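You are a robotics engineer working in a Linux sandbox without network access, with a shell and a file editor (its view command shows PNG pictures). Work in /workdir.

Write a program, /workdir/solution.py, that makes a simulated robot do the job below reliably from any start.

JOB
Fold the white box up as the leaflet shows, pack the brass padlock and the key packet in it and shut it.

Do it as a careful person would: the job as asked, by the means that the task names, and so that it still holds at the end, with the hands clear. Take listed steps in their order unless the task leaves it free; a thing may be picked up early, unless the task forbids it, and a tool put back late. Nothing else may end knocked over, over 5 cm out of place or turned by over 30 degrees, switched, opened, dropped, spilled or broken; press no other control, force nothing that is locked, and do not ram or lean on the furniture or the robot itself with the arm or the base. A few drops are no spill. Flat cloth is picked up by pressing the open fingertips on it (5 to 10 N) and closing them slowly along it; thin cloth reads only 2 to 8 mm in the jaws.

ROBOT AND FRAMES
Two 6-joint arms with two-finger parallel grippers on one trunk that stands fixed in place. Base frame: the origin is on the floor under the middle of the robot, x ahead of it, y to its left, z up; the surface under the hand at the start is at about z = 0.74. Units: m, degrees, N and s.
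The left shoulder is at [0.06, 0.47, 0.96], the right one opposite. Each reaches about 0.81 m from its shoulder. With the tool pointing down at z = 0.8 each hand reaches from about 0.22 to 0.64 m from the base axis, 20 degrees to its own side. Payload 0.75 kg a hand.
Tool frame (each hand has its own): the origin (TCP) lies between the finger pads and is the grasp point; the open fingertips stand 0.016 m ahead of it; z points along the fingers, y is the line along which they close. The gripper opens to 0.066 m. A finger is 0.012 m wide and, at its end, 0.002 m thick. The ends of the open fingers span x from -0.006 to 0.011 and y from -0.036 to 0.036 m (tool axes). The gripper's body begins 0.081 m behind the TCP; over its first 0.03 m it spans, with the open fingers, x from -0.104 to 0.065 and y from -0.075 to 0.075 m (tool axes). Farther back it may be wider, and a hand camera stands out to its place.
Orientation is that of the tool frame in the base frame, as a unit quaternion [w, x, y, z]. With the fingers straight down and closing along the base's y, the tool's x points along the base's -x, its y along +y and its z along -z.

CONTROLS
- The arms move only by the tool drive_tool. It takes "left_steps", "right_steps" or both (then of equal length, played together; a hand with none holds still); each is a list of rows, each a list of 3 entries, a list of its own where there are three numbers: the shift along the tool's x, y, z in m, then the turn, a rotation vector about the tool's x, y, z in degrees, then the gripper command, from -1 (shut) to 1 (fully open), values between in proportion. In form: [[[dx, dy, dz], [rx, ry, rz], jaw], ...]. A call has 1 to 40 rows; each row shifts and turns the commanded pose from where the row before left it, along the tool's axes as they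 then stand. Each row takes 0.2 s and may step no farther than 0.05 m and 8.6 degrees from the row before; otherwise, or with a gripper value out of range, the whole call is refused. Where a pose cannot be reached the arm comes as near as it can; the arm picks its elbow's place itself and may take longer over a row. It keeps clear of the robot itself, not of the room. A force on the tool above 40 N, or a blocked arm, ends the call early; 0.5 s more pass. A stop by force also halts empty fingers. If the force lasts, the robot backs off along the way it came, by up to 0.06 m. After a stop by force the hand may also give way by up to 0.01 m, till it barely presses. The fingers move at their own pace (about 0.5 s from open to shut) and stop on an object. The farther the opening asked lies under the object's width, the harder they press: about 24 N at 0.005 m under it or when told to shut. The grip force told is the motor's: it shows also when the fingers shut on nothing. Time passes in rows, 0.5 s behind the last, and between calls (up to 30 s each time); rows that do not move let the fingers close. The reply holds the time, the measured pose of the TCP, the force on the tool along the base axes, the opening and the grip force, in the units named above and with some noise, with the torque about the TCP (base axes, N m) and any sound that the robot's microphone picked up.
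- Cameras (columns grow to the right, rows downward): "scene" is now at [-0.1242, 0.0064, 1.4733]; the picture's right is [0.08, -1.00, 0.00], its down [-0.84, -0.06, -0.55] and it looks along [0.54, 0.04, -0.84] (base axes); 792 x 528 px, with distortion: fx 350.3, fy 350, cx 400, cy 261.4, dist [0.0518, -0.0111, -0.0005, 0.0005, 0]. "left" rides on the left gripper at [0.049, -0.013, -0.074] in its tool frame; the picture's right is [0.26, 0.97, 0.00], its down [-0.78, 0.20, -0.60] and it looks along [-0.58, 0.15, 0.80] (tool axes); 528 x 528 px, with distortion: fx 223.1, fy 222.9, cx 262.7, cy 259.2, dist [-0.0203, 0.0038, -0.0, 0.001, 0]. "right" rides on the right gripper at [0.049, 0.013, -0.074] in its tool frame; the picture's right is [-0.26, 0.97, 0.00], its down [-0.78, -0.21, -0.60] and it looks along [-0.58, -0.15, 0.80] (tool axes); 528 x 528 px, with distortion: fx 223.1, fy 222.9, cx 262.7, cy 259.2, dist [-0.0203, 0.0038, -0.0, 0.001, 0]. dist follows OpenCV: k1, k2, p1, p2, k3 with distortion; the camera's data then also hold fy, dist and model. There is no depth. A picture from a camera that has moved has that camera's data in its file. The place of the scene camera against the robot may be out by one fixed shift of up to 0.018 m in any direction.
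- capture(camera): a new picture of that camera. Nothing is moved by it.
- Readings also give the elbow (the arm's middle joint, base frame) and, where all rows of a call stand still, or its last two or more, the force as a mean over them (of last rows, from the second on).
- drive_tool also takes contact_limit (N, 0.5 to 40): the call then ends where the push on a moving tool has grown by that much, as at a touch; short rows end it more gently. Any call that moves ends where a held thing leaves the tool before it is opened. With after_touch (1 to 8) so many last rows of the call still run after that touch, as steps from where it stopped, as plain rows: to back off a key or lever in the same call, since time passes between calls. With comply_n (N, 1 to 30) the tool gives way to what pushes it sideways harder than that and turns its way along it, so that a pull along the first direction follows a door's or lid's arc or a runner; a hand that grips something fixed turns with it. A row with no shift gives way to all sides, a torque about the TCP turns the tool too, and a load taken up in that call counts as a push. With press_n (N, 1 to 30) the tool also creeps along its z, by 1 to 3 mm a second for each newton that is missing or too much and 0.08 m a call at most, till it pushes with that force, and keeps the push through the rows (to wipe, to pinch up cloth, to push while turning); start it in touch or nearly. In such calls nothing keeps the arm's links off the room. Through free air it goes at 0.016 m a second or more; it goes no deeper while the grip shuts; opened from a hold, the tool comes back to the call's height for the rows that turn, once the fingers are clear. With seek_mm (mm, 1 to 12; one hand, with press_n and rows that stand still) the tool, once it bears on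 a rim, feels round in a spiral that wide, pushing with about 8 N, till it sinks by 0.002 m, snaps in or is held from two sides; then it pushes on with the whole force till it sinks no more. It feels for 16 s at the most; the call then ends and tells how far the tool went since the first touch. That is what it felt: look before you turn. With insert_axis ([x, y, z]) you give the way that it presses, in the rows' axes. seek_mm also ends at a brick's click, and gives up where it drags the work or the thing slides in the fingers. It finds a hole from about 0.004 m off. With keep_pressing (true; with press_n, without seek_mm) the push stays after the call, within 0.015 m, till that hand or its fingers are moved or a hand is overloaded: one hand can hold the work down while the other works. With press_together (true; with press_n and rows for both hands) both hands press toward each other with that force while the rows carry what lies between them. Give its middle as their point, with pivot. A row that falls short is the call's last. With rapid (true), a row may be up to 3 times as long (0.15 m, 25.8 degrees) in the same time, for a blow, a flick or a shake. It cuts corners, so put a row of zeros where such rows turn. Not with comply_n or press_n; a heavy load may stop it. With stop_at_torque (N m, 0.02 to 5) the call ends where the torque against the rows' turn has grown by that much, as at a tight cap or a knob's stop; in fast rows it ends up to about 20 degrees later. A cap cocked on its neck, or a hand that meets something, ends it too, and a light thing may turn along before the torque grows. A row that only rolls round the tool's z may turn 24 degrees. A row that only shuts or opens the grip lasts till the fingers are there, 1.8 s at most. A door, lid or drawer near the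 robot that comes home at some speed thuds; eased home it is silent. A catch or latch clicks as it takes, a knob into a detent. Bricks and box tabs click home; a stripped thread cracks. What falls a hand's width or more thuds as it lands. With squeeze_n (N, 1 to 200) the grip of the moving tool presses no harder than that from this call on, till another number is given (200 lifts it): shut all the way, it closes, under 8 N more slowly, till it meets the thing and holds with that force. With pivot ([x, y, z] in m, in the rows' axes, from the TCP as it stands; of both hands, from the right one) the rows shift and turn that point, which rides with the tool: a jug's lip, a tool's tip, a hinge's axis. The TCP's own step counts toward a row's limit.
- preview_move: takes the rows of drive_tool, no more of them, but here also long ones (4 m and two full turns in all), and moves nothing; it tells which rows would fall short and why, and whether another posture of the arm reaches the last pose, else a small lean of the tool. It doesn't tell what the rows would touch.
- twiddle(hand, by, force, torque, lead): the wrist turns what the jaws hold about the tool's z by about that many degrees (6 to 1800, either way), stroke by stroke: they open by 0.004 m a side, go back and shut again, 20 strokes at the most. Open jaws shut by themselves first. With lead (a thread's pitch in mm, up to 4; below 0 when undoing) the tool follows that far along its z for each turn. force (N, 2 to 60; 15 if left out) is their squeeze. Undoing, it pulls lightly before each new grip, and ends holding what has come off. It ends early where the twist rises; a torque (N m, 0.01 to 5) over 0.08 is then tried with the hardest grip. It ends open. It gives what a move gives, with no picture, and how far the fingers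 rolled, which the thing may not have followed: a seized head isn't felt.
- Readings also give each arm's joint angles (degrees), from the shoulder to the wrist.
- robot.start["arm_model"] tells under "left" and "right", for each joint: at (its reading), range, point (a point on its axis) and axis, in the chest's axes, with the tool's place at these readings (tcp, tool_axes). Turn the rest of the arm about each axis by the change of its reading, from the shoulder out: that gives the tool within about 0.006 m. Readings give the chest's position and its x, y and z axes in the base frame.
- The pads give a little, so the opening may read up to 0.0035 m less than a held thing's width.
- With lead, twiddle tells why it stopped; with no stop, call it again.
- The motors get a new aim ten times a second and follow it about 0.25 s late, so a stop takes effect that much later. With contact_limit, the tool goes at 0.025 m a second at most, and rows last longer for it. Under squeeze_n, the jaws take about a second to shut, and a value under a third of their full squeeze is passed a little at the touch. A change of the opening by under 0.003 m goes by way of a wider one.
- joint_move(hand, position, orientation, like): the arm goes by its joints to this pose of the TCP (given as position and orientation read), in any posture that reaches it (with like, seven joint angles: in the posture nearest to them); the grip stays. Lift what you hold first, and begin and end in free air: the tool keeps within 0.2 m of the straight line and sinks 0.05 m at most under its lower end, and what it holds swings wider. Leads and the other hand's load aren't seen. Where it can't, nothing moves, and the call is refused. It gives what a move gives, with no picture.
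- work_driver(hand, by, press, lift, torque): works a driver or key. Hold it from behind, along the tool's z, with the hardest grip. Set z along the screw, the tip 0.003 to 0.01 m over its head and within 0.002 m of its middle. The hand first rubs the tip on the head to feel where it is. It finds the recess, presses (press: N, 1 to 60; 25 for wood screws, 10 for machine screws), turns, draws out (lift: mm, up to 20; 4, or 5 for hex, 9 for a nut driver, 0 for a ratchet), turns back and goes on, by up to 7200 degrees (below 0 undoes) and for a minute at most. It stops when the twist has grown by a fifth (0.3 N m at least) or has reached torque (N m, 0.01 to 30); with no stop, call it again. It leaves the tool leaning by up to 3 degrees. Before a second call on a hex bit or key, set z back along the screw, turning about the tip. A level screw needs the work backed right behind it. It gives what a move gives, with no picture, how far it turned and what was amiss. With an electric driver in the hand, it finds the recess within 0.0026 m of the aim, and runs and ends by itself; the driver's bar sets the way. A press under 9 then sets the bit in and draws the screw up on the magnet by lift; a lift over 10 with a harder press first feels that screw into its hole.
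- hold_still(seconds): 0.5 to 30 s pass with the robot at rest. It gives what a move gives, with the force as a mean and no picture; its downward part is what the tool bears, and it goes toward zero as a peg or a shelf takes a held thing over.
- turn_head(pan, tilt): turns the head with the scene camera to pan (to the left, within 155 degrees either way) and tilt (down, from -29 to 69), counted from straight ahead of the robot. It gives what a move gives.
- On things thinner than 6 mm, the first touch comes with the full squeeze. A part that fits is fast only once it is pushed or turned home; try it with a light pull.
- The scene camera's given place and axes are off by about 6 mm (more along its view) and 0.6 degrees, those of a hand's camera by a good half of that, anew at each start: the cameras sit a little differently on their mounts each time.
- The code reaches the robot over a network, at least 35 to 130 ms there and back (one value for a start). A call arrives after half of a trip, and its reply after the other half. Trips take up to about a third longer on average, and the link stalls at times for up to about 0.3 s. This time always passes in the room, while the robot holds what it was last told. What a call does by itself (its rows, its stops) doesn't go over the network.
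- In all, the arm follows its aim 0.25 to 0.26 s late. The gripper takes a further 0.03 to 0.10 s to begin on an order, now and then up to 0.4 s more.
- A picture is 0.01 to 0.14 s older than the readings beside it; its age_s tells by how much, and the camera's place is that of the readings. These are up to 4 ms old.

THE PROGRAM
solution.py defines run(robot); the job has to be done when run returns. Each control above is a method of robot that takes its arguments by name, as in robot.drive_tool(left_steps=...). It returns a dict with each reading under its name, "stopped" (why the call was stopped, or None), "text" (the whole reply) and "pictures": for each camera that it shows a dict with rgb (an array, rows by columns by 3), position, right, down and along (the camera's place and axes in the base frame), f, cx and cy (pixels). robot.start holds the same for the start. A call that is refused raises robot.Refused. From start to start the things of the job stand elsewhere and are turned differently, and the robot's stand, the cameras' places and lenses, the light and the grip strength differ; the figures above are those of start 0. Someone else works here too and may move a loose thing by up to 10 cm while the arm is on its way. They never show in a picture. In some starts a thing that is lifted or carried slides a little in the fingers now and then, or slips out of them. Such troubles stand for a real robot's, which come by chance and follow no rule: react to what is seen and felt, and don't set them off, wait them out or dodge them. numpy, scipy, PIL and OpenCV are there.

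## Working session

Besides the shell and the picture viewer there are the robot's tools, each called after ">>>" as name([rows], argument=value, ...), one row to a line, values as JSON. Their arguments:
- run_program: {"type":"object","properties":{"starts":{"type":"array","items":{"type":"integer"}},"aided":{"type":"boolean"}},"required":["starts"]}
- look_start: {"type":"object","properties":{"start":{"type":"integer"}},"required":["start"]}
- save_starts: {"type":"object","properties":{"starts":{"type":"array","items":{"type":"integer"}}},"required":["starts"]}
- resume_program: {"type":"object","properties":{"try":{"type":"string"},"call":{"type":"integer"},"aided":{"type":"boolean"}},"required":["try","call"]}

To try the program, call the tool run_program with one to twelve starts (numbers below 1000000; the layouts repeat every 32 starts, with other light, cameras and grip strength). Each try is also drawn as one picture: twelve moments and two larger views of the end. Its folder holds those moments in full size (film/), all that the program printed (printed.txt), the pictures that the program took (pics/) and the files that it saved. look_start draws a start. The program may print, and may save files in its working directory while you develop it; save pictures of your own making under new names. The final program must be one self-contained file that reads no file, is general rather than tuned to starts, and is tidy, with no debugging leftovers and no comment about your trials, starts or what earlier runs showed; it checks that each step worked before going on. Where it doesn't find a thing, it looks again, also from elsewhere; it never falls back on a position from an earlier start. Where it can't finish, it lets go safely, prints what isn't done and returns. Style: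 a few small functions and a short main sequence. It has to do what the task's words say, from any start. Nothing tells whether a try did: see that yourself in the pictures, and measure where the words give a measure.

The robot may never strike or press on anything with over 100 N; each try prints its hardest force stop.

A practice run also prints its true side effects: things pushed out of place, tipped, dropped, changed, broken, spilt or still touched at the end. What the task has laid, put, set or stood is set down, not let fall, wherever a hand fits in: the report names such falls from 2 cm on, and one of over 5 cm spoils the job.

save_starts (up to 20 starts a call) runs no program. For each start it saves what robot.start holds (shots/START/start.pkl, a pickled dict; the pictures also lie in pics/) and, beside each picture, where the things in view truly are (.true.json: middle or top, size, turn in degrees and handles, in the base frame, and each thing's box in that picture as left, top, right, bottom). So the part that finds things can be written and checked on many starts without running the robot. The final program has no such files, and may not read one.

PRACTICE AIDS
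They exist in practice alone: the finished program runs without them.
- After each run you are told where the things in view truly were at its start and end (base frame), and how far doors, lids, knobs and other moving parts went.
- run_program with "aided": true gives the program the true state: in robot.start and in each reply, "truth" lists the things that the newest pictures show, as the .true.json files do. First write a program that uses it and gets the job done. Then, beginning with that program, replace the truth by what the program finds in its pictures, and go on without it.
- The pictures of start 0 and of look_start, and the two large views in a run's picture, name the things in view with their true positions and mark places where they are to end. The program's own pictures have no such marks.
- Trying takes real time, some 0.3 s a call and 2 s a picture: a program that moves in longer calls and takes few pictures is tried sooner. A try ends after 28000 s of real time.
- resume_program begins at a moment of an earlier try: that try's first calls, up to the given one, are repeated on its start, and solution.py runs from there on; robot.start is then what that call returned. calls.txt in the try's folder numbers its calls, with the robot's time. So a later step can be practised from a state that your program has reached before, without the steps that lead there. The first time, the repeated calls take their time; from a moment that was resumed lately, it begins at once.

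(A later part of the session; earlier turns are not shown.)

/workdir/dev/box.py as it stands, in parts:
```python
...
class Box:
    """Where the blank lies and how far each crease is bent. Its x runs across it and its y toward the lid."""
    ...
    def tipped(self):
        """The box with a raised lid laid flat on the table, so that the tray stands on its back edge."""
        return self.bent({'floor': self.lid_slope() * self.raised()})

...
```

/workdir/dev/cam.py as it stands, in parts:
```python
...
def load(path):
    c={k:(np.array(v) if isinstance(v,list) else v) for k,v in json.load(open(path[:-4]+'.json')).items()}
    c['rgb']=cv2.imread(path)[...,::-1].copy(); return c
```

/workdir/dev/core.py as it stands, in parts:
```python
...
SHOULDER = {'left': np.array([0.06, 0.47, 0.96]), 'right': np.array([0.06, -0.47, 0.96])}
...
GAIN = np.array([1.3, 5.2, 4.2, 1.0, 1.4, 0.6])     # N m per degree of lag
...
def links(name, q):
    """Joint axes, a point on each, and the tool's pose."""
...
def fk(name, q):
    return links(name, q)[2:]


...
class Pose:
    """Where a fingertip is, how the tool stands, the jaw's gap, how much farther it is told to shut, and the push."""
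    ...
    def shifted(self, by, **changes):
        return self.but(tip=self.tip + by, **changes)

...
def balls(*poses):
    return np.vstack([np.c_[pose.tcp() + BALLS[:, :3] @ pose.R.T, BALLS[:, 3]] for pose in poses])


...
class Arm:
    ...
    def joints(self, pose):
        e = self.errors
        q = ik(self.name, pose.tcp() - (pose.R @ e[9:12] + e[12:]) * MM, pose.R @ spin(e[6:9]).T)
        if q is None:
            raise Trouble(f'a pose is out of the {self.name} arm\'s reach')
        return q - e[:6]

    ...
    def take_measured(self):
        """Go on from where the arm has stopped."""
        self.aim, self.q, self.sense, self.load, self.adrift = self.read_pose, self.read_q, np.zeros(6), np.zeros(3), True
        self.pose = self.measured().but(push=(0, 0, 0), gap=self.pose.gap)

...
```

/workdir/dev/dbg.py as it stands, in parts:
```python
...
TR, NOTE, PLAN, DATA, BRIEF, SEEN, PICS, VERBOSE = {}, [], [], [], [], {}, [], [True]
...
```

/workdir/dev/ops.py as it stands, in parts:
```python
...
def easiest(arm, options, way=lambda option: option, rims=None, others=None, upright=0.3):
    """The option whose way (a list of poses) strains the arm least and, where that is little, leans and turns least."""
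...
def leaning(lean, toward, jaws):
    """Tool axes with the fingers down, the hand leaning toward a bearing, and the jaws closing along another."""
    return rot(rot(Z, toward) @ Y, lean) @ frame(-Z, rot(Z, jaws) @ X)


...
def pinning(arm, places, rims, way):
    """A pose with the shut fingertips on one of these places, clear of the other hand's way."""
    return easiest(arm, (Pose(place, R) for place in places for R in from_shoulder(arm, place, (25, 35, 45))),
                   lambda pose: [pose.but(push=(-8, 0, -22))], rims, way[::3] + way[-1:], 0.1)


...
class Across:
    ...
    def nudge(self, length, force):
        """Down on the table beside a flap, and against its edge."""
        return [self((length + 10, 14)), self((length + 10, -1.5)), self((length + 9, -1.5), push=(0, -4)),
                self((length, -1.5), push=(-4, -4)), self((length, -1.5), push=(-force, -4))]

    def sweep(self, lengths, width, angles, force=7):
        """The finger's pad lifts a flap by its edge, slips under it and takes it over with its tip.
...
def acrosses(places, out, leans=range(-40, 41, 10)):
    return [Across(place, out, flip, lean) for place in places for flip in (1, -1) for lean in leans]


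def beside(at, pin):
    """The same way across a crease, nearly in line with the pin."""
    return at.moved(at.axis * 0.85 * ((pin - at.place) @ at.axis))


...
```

```bash
cd /workdir; ls runs/099_start99/pics | tail -32 | tr '\n' ' '; echo; sed -n 82,125p runs/099_start99/calls.txt | awk '{printf "%s %s %s; ", $1,$2,$4}'; cat dev/mont.py; sed -n 3,22p runs/098_start35/log.txt | cut -c1-120
```

```text
124_left.json 124_left.png 137_scene.json 137_scene.png 138_scene.json 138_scene.png 139_scene.json 139_scene.png 142_left.json 142_left.png 155_scene.json 155_scene.png 156_scene.json 156_scene.png 157_scene.json 157_scene.png 165_scene.json 165_scene.png 166_scene.json 166_scene.png 167_scene.json 167_scene.png 171_left.json 171_left.png 179_scene.json 179_scene.png 180_scene.json 180_scene.png 181_scene.json 181_scene.png 184_right.json 184_right.png 
82 129.8 drive_tool; 83 129.9 capture; 84 130.2 capture; 85 130.4 capture; 86 130.6 capture; 87 130.9 capture; 88 135.2 drive_tool; 89 136.0 drive_tool; 90 136.0 capture; 91 137.5 drive_tool; 92 138.3 drive_tool; 93 140.7 drive_tool; 94 141.6 drive_tool; 95 144.2 drive_tool; 96 145.2 hold_still; 97 146.0 joint_move; 98 147.1 hold_still; 99 147.8 joint_move; 100 151.0 drive_tool; 101 151.1 capture; 102 151.3 capture; 103 151.6 capture; 104 156.2 drive_tool; 105 156.9 drive_tool; 106 157.0 capture; 107 158.5 drive_tool; 108 159.2 drive_tool; 109 161.6 drive_tool; 110 162.6 drive_tool; 111 164.9 drive_tool; 112 166.0 hold_still; 113 166.8 joint_move; 114 167.8 hold_still; 115 168.6 joint_move; 116 172.4 drive_tool; 117 172.4 capture; 118 172.7 capture; 119 172.9 capture; 120 177.9 drive_tool; 121 178.7 drive_tool; 122 178.7 capture; 123 180.2 drive_tool; 124 181.0 drive_tool; 125 183.0 drive_tool; import sys, cv2, numpy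 as np, glob
# usage: mont.py run cols scale n1 n2 ...   (hand pictures are turned upright)
run='runs/'+sys.argv[1] if '_' in sys.argv[1] else glob.glob(f'runs/{int(sys.argv[1]):03d}_*')[0]; cols=int(sys.argv[2]); sc=float(sys.argv[3])
fs=sorted(glob.glob(run+'/pics/*.png'),key=lambda f:(int(f.split('/')[-1].split('_')[0]),f))
sel=sys.argv[4:]
if sel and sel[0]=='last': fs=fs[-int(sel[1]):]
elif sel and sel[0]=='from': fs=[f for f in fs if int(f.split('/')[-1].split('_')[0])>=int(sel[1])][:int(sel[2]) if len(sel)>2 else 99]
elif sel: fs=[f for f in fs if int(f.split('/')[-1].split('_')[0]) in map(int,sel)]
ims=[]
for f in fs:
    im=cv2.imread(f)
    if 'scene' in f: im=cv2.resize(im[110:374,264:528],(528,528),interpolation=cv2.INTER_CUBIC)
    else: im=cv2.rotate(im,cv2.ROTATE_180)
    im=cv2.resize(im,None,fx=sc,fy=sc,interpolation=cv2.INTER_AREA if sc<1 else cv2.INTER_CUBIC)
    cv2.putText(im,f.split('/')[-1][:-4],(3,15),0,0.5,(0,255,255),1); ims.append(im)
while len(ims)%cols: ims.append(ims[0]*0)
cv2.imwrite('tmp/a.png',np.vstack([np.hstack(ims[i:i+cols]) for i in range(0,len(ims),cols)]))
  found packet 0.78 [606 181] 126 d[-4 -1] -1
  found padlock 0.70 [371 200] 234 d[-1 -1] -5
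  grip l e[ 2  0 -1] r[0 0 0] F[-9  7  5] g39.6/29
  found padlock 0.55 [462 -17] 176 d[3 1] -5
  found packet 0.78 [606 181] 126 d[-4 -1] -1
  found padlock 0.68 [457 -16] 182 d[-2  2] 1
  grip r e[0 1 1] r[0 0 0] F[-5 -6  3] g39.5/29
  found padlock 0.73 [ 472 -427] 90 d[2 1] 1
  found packet 0.78 [606 181] 126 d[-4 -1] -1
  found packet 0.78 [606 181] 126 d[-4 -1] -1
  found padlock 0.72 [ 472 -427] 90 d[2 1] 1
  found packet 0.65 [605 182] 132 d[-5  0] 5
  grip l e[ 4 -4  9] r[ 0 -1 -1] F[-12  10   9] g41.9/29
  found packet 0.53 [464 -25] 4 d[1 0] 2
  found padlock 0.73 [ 472 -427] 90 d[2 1] 1
  found packet 0.67 [463 -24] 4 d[0 1] 2
  grip r e[3 2 6] r[0 0 0] F[-10  -9   8] g42.3/29
  found packet 0.80 [ 350 -425] 266 d[ 2 -1] -3
  found padlock 0.73 [ 472 -427] 90 d[2 1] 1
look#111 1.00 t177 box 471 -179 348  d[-1  0] 0.5  l0.97[ 1.   0.8  0.8  0.1 -4.2 -1.9 -0. ] l1.11[ 1.1  0.9  0.7 -0.  -
```

```bash
cd /workdir; cat > tmp/p1.py <<'EOF'
import sys; sys.path.insert(0,'/workdir/dev')
from offline import *
def setup(run,n):
    d=[d for d in pickle.load(open(f'/workdir/runs/{run}/data.pkl','rb')) if d['n']==n][-1]; st=d['state']; arms=[]
    for name,(e,m),q in zip(('left','right'),st['arms'],d['q']):
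        a=Arm.__new__(Arm); a.name,a.errors,a.mount,a.outward=name,e,m,Y*np.sign(SHOULDER[name][1]); a.leaflet=st['room']['leaflet']; a.unreached=[]
        a.read_q=q; a.opening=0.066; a.pose=Pose(Z,np.eye(3),0.066); a.read_pose=fk(name,q); a.take_measured(); arms.append(a)
    arms[0].other,arms[1].other=arms[::-1]
    return arms,Box(*st['box']),st
if __name__=='__main__':
  for run,n,side in (('099_start102',305,1),('099_start102',324,1),('096_start54',300,1),('098_start59',285,1)):
    arms,box,st=setup(run,n); arm=arms[1]
    places,out,lengths,width,top,pins=[box(82*side,224,1.5)],box.x*side,[44.6],119,160,[box(-25*side,y,3) for y in (178,184)]
    def way(at):
        down = at.nudge(sum(lengths), 0)[:2]
        return beside(at, pins[0]).nudge(sum(lengths), 0)[:2] + down + at.sweep(lengths, width, np.linspace(20, top, 5))
    rims=box.tipped().rims()
    at = easiest(arm, acrosses(places, out), way, rims, [Pose(pins[0], leaning(40, 90 * arm.other.outward[1], 0))])
    pin = pinning(arm.other, pins, rims, way(at) + [way(at)[-1].shifted(-out * 0.03)])
    print(run,n,PLAN[-2:],'flip',at.flip,'z',at.R[:,2].round(2),'pin z',pin.R[:,2].round(2),'pin x',pin.R[:,0].round(2))
    P=balls(pin)
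    for p in beside(at,pin.tip).nudge(44.6,13)[::2]+at.sweep(lengths,width,[30,90,160]):
        B=balls(p); D=cdist(B[:,:3],P[:,:3])-B[:,3:]-P[:,3]; i,j=np.unravel_index(D.argmin(),D.shape)
        q=arm.joints(p); axes,points,_,_=links(arm.name,q); L=np.cross(axes,p.tip-points); K=np.linalg.inv(L.T@(L/np.degrees(GAIN)[:,None]))/1000
        print('   gap %.0f'%(D.min()*1000),i,j,q.round(),'K out %.1f z %.1f'%(out@K@out,K[2,2]), 'rims %.0f'%(1000*(cdist(B[:-1,:3],rims)-B[:-1,3:]).min()))
EOF
python3 tmp/p1.py; awk '/^look#324/{f=1} f' runs/099_start102/log.txt | grep -v '  ! ' | cut -c1-200 | head -14; sed -n 305,318p runs/099_start102/calls.txt | awk '{printf "%s %s %s; ", $1,$2,$4}'
```

```text
099_start102 305 ['r0.57', 'l0.99[ 0.9  0.8  0.   0.5 -3.2 -4.9  0.9  1. ]'] flip 1 z [ 0.   0.5 -0.9] pin z [ 0.6 -0.3 -0.7] pin x [-0.5 -0.9  0. ]
   gap 10 7 4 [ 44.  37. 100.  46.  23.  92.] K out 0.7 z 1.8 rims 53
   gap 13 7 4 [44. 39. 99. 49. 21. 88.] K out 0.7 z 1.9 rims 41
   gap 6 7 4 [43. 40. 98. 48. 22. 89.] K out 0.7 z 1.8 rims 35
   gap 31 7 4 [ 39.  34. 104.  49.  24.  84.] K out 0.8 z 1.9 rims 66
   gap 25 7 4 [35. 36. 96. 42. 30. 89.] K out 0.8 z 1.6 rims 70
   gap 31 7 4 [33. 43. 88. 42. 32. 89.] K out 0.9 z 1.5 rims 52
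099_start102 324 ['r0.59', 'l1.00[ 0.9  0.8  0.   0.5 -5.2 -3.1  1.   0.1]'] flip 1 z [ 0.   0.5 -0.9] pin z [ 0.3 -0.7 -0.7] pin x [-0.9 -0.4  0. ]
   gap 61 7 4 [ 44.  37. 100.  46.  22.  93.] K out 0.7 z 1.8 rims 54
   gap 60 4 4 [ 44.  39. 100.  49.  21.  89.] K out 0.7 z 1.9 rims 41
   gap 54 4 4 [43. 40. 98. 48. 22. 90.] K out 0.7 z 1.9 rims 36
   gap 88 7 4 [ 39.  34. 104.  50.  24.  85.] K out 0.8 z 1.9 rims 67
   gap 79 7 4 [36. 36. 97. 43. 29. 90.] K out 0.8 z 1.6 rims 70
   gap 61 4 1 [33. 42. 89. 42. 31. 89.] K out 0.9 z 1.5 rims 52
096_start54 300 ['r0.67', 'l0.61'] flip -1 z [ 0.   0.6 -0.8] pin z [ 0.1 -0.6 -0.8] pin x [-1.  -0.2 -0. ]
   gap 68 7 4 [  50.   30.  121.  110.   22. -145.] K out 0.7 z 2.7 rims 54
   gap 69 3 4 [  50.   32.  120.  115.   23. -151.] K out 0.7 z 2.8 rims 41
   gap 63 3 4 [  49.   33.  119.  112.   23. -148.] K out 0.7 z 2.8 rims 36
   gap 86 7 4 [  45.   27.  125.  105.   25. -145.] K out 0.8 z 2.8 rims 57
   gap 72 7 4 [  40.   28.  118.   89.   27. -131.] K out 0.8 z 2.2 rims 61
   gap 44 3 1 [  37.   34.  112.   86.   29. -131.] K out 0.8 z 2.1 rims 41
098_start59 285 ['r0.65', 'l0.62'] flip -1 z [ 0.   0.6 -0.8] pin z [ 0.1 -0.6 -0.8] pin x [-1.  -0.3 -0. ]
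   gap 67 7 4 [  49.   31.  119.  105.   22. -141.] K out 0.7 z 2.6 rims 53
   gap 68 3 4 [  48.   33.  118.  111.   23. -146.] K out 0.7 z 2.7 rims 40
   gap 62 3 4 [  47.   34.  117.  107.   23. -144.] K out 0.7 z 2.6 rims 35
   gap 85 7 4 [  43.   28.  123.  101.   25. -141.] K out 0.8 z 2.6 rims 56
   gap 72 7 4 [  39.   29.  116.   86.   27. -128.] K out 0.8 z 2.1 rims 59
   gap 44 3 1 [  36.   35.  110.   83.   29. -128.] K out 0.8 z 1.9 rims 39
look#324 0.83 t600 box 508 120 178  d[-3 -1] 0.4  l0.99[ 0.9  0.8  0.   0.5 -3.2 -4.9  0.9  1. ]
crease_wing ('wing', 1)
  flat t609 box 507 111 178 tilt28 - l e[1 2 0] r[0 0 1] F[ 1  3 19] g0.3/16
  TROUBLE crease_wing the arms were stopped: stopped in row 7 (right hand): the force on the tool passed its lim t615 box 508 112 178 tilt28 -
  rehome True l e[ 4  0 20] r[-2 -2  0] F[-10   3   0] g65.4/0
  rehome True r e[ 3  1 17] r[ 1 -1  0] F[ 2  1 -5] g66.1/0
look#345 0.91 t633 box 507 112 178 tilt28 d[-2  7] 0.4  TIPPED 27 l0.96[ 0.9  0.8  0.   0.5 -3.2  0.9 -5.   0.9  1. ]
look#352 0.83 t645 box 508 121 178  d[-4 -2] 0.4  
crease_wing ('wing', 1)
  flat t654 box 507 112 178 tilt28 - l e[1 1 1] r[0 0 1] F[-6 10 22] g0.0/18
  F23 off -0 1st(-1 rw=15) 2nd(-13 rw=0) F24 off -0 1st(-1 rw=16) 2nd(-2 rw=26) rw=157 [-25.  12.] held rw=160 [-29.  12.] F[-12.  -5.   6.]
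look#375 0.81 t708 box 508 121 178  d[-3 -1] 0.5 B=27(+1) rw=94(+3) l0.94[ 0.9  0.8  0.   0.5 -3.2  0.9  0.9  0.8  0.8 -5.   0.9  0.9]
look#383 0.85 t719 box 448 29 180  d[-2 -1] -0.0  
bend_flap flap
305 566.2 capture; 306 570.4 drive_tool; 307 571.4 drive_tool; 308 574.8 drive_tool; 309 579.0 drive_tool; 310 580.4 drive_tool; 311 582.6 drive_tool; 312 584.6 drive_tool; 313 585.8 drive_tool; 314 587.0 drive_tool; 315 589.1 drive_tool; 316 591.5 drive_tool; 317 592.6 hold_still; 318 593.4 joint_move; 
```

```bash
cd /workdir && ls -la dev keep && wc -l dev/*.py
```

```text
dev:
total 432
drwxr-xr-x  2 agent agent  4096 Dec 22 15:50 .
drwxr-xr-x 10 agent agent  4096 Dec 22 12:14 ..
-rw-r--r--  1 agent agent    83 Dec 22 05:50 all.py
-rw-r--r--  1 agent agent 11391 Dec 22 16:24 bench.py
-rw-r--r--  1 agent agent  6620 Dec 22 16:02 box.py
-rw-r--r--  1 agent agent   566 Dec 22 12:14 build.py
-rw-r--r--  1 agent agent  8071 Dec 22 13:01 calib.py
-rw-r--r--  1 agent agent   769 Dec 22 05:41 calib_old.py
-rw-r--r--  1 agent agent   530 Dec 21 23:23 cam.py
-rw-r--r--  1 agent agent 13543 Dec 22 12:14 core.py
-rw-r--r--  1 agent agent 11415 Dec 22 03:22 core5.py
-rw-r--r--  1 agent agent  6282 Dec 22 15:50 dbg.py
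-rw-r--r--  1 agent agent  3820 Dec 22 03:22 dbg5.py
-rw-r--r--  1 agent agent  5215 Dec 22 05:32 dbg8.py
-rw-r--r--  1 agent agent  1232 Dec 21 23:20 e1.py
-rw-r--r--  1 agent agent   734 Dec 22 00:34 e10.py
-rw-r--r--  1 agent agent  1339 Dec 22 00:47 e11.py
-rw-r--r--  1 agent agent  1153 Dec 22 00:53 e12.py
-rw-r--r--  1 agent agent  1735 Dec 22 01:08 e13.py
-rw-r--r--  1 agent agent  1110 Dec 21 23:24 e2.py
-rw-r--r--  1 agent agent  1112 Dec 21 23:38 e3.py
-rw-r--r--  1 agent agent   962 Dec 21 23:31 e4.py
-rw-r--r--  1 agent agent  1308 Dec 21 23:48 e5.py
-rw-r--r--  1 agent agent   934 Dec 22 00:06 e6.py
-rw-r--r--  1 agent agent  1381 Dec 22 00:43 e7.py
-rw-r--r--  1 agent agent  1240 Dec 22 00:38 e8.py
-rw-r--r--  1 agent agent  1416 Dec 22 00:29 e9.py
-rw-r--r--  1 agent agent 12762 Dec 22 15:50 eyes.py
-rw-r--r--  1 agent agent   717 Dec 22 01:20 f1.py
-rw-r--r--  1 agent agent  1803 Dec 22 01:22 f2.py
-rw-r--r--  1 agent agent  1077 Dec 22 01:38 f3.py
-rw-r--r--  1 agent agent  1876 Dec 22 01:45 f4.py
-rw-r--r--  1 agent agent  1260 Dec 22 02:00 f5.py
-rw-r--r--  1 agent agent  1086 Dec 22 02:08 f6.py
-rw-r--r--  1 agent agent  1514 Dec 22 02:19 f7.py
-rw-r--r--  1 agent agent  1326 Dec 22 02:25 f8.py
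-rw-r--r--  1 agent agent  2751 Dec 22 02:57 f9.py
-rw-r--r--  1 agent agent   549 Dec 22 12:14 final.py
-rw-r--r--  1 agent agent  1416 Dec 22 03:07 g1.py
-rw-r--r--  1 agent agent   930 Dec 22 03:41 h1.py
-rw-r--r--  1 agent agent  1985 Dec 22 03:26 h2.py
-rw-r--r--  1 agent agent   174 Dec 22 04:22 h3.py
-rw-r--r--  1 agent agent   799 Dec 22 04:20 h4.py
-rw-r--r--  1 agent agent   392 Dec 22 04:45 h5.py
-rw-r--r--  1 agent agent   531 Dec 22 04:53 h6.py
-rw-r--r--  1 agent agent   288 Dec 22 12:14 head.py
-rw-r--r--  1 agent agent  1449 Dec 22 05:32 i1.py
-rw-r--r--  1 agent agent  1109 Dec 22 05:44 i2.py
-rw-r--r--  1 agent agent   609 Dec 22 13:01 j1.py
-rw-r--r--  1 agent agent  7835 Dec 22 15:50 job.py
-rw-r--r--  1 agent agent  1435 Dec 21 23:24 kin.py
-rw-r--r--  1 agent agent  3257 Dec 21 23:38 lib0.py
-rw-r--r--  1 agent agent  3088 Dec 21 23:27 lib1.py
-rw-r--r--  1 agent agent  6390 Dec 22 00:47 lib2.py
-rw-r--r--  1 agent agent  7557 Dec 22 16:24 mock.py
-rw-r--r--  1 agent agent  1135 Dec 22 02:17 mont.py
-rw-r--r--  1 agent agent  1265 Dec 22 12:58 offline.py
-rw-r--r--  1 agent agent 28621 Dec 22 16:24 ops.py
-rw-r--r--  1 agent agent 17979 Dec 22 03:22 ops5.py
-rw-r--r--  1 agent agent 11983 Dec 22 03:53 ops6.py
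-rw-r--r--  1 agent agent 18248 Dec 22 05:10 ops7.py
-rw-r--r--  1 agent agent 18349 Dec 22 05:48 ops8.py
-rw-r--r--  1 agent agent  4667 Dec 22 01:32 ops_old.py
-rw-r--r--  1 agent agent   771 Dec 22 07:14 state.py
-rw-r--r--  1 agent agent   155 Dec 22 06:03 sub.py
-rwxr-xr-x  1 agent agent   563 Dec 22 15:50 sum.sh
-rw-r--r--  1 agent agent   735 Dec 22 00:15 tips.py
-rw-r--r--  1 agent agent  4179 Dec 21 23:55 vis0.py
-rw-r--r--  1 agent agent   102 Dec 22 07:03 x1.py

keep:
total 100
drwxr-xr-x  7 agent agent  4096 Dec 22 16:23 .
drwxr-xr-x 10 agent agent  4096 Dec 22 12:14 ..
drwxr-xr-x  2 agent agent  4096 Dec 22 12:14 dev084
drwxr-xr-x  2 agent agent  4096 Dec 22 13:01 dev086
drwxr-xr-x  2 agent agent  4096 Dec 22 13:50 dev093
drwxr-xr-x  2 agent agent  4096 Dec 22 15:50 dev096
drwxr-xr-x  2 agent agent  4096 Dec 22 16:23 dev098
-rw-r--r--  1 agent agent 73109 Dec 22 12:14 fallback1.py
     2 dev/all.py
   221 dev/bench.py
   129 dev/box.py
    11 dev/build.py
     1 dev/calib.py
     1 dev/calib_old.py
     8 dev/cam.py
   311 dev/core.py
   270 dev/core5.py
    80 dev/dbg.py
    59 dev/dbg5.py
    82 dev/dbg8.py
    24 dev/e1.py
    13 dev/e10.py
    29 dev/e11.py
    25 dev/e12.py
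    30 dev/e13.py
    23 dev/e2.py
    25 dev/e3.py
    18 dev/e4.py
    23 dev/e5.py
    25 dev/e6.py
    28 dev/e7.py
    27 dev/e8.py
    33 dev/e9.py
   224 dev/eyes.py
    16 dev/f1.py
    24 dev/f2.py
    27 dev/f3.py
    25 dev/f4.py
    29 dev/f5.py
    27 dev/f6.py
    31 dev/f7.py
    33 dev/f8.py
    54 dev/f9.py
    14 dev/final.py
    20 dev/g1.py
    23 dev/h1.py
    36 dev/h2.py
     6 dev/h3.py
    15 dev/h4.py
    13 dev/h5.py
    14 dev/h6.py
     5 dev/head.py
    19 dev/i1.py
    15 dev/i2.py
    12 dev/j1.py
   162 dev/job.py
    27 dev/kin.py
    51 dev/lib0.py
    53 dev/lib1.py
   107 dev/lib2.py
   100 dev/mock.py
    17 dev/mont.py
    21 dev/offline.py
   542 dev/ops.py
   363 dev/ops5.py
   224 dev/ops6.py
   327 dev/ops7.py
   328 dev/ops8.py
   100 dev/ops_old.py
     8 dev/state.py
     2 dev/sub.py
    12 dev/tips.py
    48 dev/vis0.py
     3 dev/x1.py
  4675 total
```

```bash
cd /workdir && cat dev/job.py
```

```text
# ---------------------------------------------------------------- the job

def fetch(bench, arm, thing, place, yaw, goal, goal_yaws, high):
    """Carry a thing to the goal, unless a last look from over it shows that it has gone."""
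    rims = bench.box.rims()
    here, _ = plan_carry(arm, place, yaw, goal, goal_yaws, rims)
    if strain(arm, [here]) > 0.85 and np.linalg.norm((place - SHOULDER[arm.name])[:2]) > 0.58:
        return rake(arm, place)
    travel((arm, here.shifted(Z * 0.075)))
    score, place, yaw = bench.close_view(arm).search(thing, place, 0.025, yaw + np.r_[-15:16:3, 75:106:3])
    found(thing, score, place, yaw)  #dbg
    if score > FOUND:
        here, there = plan_carry(arm, place, yaw, goal, goal_yaws, rims)
        travel((arm, here.shifted(Z * 0.03)), clear=0.05)
        carry(arm, here, there, high)


def put_aside(bench, thing, other):
    """Lay a thing clear of the folding, beyond the box's front. Out of that hand's reach, the other hands it over on the blank."""
    arm, across, first = bench.front_arm, bench.aside, max(0.29, bench.room.near + 0.05)
    for _ in range(6):
        (place, yaw), taken = bench.find(thing), bench.find(other)[0]
        if abs(place @ arm.outward - across) < 0.02 and first - 0.02 < place[0] < first + 0.22:
            return
        bench.look_over()
        if place @ arm.outward > -0.06:
            spots = [x * X + across * arm.outward + TABLE * Z for x in first + np.arange(0, 0.21, 0.02)]
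            goal = min(spots, key=lambda spot: abs(spot[0] - place[0]) + 9 * max(0, 0.11 - np.linalg.norm(spot - taken)) + 9 * max(0, 0.06 - abs(spot[0] - 0.39)))
            bench.attempt(fetch, bench, arm, thing, place, yaw, goal, (90, 270), 0.028)
        else:
            goal = min((bench.box(x, y, 3) for x in (-40, 0, 40) for y in (-140, 150, 180, 210)), key=lambda spot: np.linalg.norm(spot[:2] - (0.35, 0)))
            bench.attempt(fetch, bench, arm.other, thing, place, yaw, goal, (0, 180), 0.028)
    raise Trouble(f'the {thing.__name__} could not be laid aside')


def make_room(bench):
    put_aside(bench, padlock, packet)
    put_aside(bench, packet, padlock)
    bench.look()


def station(bench, edge=0):
    """From where to where ahead the box may stand for work on its near (-1) or far (1) edge, or on its ends."""
    near, far = bench.room.near, bench.room.far
    if edge < 0:
        return max(0.395, near + 0.153) + np.array([0, 0.03])
    return min(max(0.395, near + (0.085 if edge else 0.11)), far - (0.18 if edge else 0.145)) - np.array([0.025, 0])


def middle(bench):
    """Where the box stands for the work that both hands do over it."""
    return *station(bench), 0.03 * bench.front_arm.outward[1]


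def fold(bench, hoped, least, where, move, arm, *args):
    """Work on the first of these panels until it is seen to stay bent. Each time round a little less will do."""
    name = next(iter(hoped))
    for tries in range(5):
        bench.bring(*where)
        log(move.__name__, name)  #dbg
        guess = bench.box.bent(hoped if bench.attempt(move, arm, bench.box, *args) else {})
        bench.look(guess, *[guess.tipped()] * guess.raised(), loose=list(hoped))
        if bench.box.bends[name] >= least - 2 * tries:
            return
    raise Trouble(f'the panel {name} would not stay folded')


def edge_of(box, side):
    return np.sign(box.x[0] * side)


def fold_tray(bench):
    """The sides up, their ears in, and the front wall rolled over the ears."""
    box = bench.box
    across = -0.025 if bench.lid_arm.name == 'right' else min(0.025, bench.room.left - 0.31)
    for side in sorted((1, -1), key=lambda side: abs(station(bench, edge_of(box, side))[0] - box.centre[0])):
        if bench.box.bends['side', side] > 80: continue  #dbg
        low, high = station(bench, edge_of(box, side))
        skew = bench.box.x[1] * side
        nearer = np.clip(1.5 * (high - 0.395) + 0.35 * skew, 0, 0.07) if edge_of(box, side) > 0 and skew < 0.25 else 0
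        fold(bench, {('side', side): 90, ('ear', side, 1): -25, ('ear', side, -1): -25}, 86, (low, high, across - nearer), raise_side, bench.arms, side)
    for side, end in itertools.product((1, -1), repeat=2):
        if bench.box.bends['ear', side, end] > 80: continue  #dbg
        fold(bench, {('ear', side, end): 91}, 86, (*station(bench), across), fold_ear, bench.lid_arm if end > 0 else bench.front_arm, side, end)
    if bench.box.bends['front'] < 80:  #dbgif
        fold_front(bench, across)


def fold_front(bench, across):
    """The front wall is done when its tabs have been heard to click and it is seen to stay up."""
    names = ['front', 'top', 'inner']
    for _ in range(6):
        if bench.box.bends['front'] <= 80:
            bench.front_arm.clicks = 0
        bench.bring(*station(bench), across)
        log('front')  #dbg
        bench.attempt(roll_front, bench.front_arm, bench.box)
        bench.look(*(bench.box.bent(dict(zip(names, bends))) for bends in ((90, 88, 92), (45, 40, 55), (0, 12, 6))), loose=names[:1])
        if bench.box.bends['front'] <= 80:
            bench.look(loose=names)
        elif bench.front_arm.clicks:
            bench.box = bench.box.bent({'top': 93, 'inner': 86})
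            return
    raise Trouble('the front wall\'s tabs would not click home')


def fold_lid(bench):
    """The back wall up with the lid, for which the flap's edge is eased off the table, and then the wings and the flap in.

    The flap is left short of square, so that it presses on the front wall and keeps the lid shut."""
    arm, across = bench.lid_arm, min(0.12, bench.aside - 0.135) * bench.front_arm.outward[1]
    if bench.box.bends['flap'] < 14:  #dbgif
        fold(bench, {'flap': 20}, 15, (*station(bench), across * 0.7), ease_flap, arm)
    if bench.box.bends['back'] < 25:  #dbgif
        fold(bench, {'back': 37, 'lid': 3}, 28, (*station(bench), across * 0.7), raise_lid, arm)
    for side in sorted((1, -1), key=lambda side: -edge_of(bench.box, side)):
        if bench.box.bends['wing', side] > 80: continue  #dbg
        fold(bench, {('wing', side): 94}, 90, (*station(bench, edge_of(bench.box, side)), across), crease_wing, arm, side)
    if bench.box.bends['flap'] < 50:  #dbgif
        fold(bench, {'flap': 60}, 54, middle(bench), bend_flap, arm)
    bench.bring(*middle(bench))


def pack(bench):
    """Lay in whichever thing is not yet seen in the box."""
    for _ in range(8):
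        missing = [(thing, x) for thing, x in ((padlock, -32), (packet, 32)) if not bench.holds(thing)]
        if not missing:
            return
        thing, x = missing[0]
        bench.attempt(fetch, bench, bench.front_arm, thing, *bench.find(thing), bench.box(x, 0, 3), bench.box.yaw + np.array([0, 180]), 0.072)
        bench.look()
    raise Trouble(f'the {thing.__name__} could not be packed')


def shut(bench):
    """Shut the lid, and see that it stays down when both hands have let go."""
    names = ['back', 'lid', 'flap']
    for tries in range(5):
        log('shut')  #dbg
        if bench.box.bends['back'] + bench.box.bends['lid'] > 160:
            bench.attempt(press_lid, bench.front_arm, bench.box, 3 * tries)
        else:
            bench.bring(*middle(bench))
            bench.attempt(shut_lid, bench.lid_arm, bench.box)
        bench.look(*(bench.box.bent(dict(zip(names, bends))) for bends in ((88, 92, 86), (48, 46, 60), (37, 2, 60))), loose=names[:2])
        if bench.box.bends['back'] > 82 and bench.box.bends['back'] + bench.box.bends['lid'] > 176 and not any(map(bench.holds, (padlock, packet))):
            return
    raise Trouble('the lid would not stay shut')


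def job(bench):
    if not bench.box.standing():
        make_room(bench)
    fold_tray(bench)
    fold_lid(bench)
    if bench.box.bends['lid'] < 30:  #dbgif
        pack(bench)
    shut(bench)
    bench.park()
```

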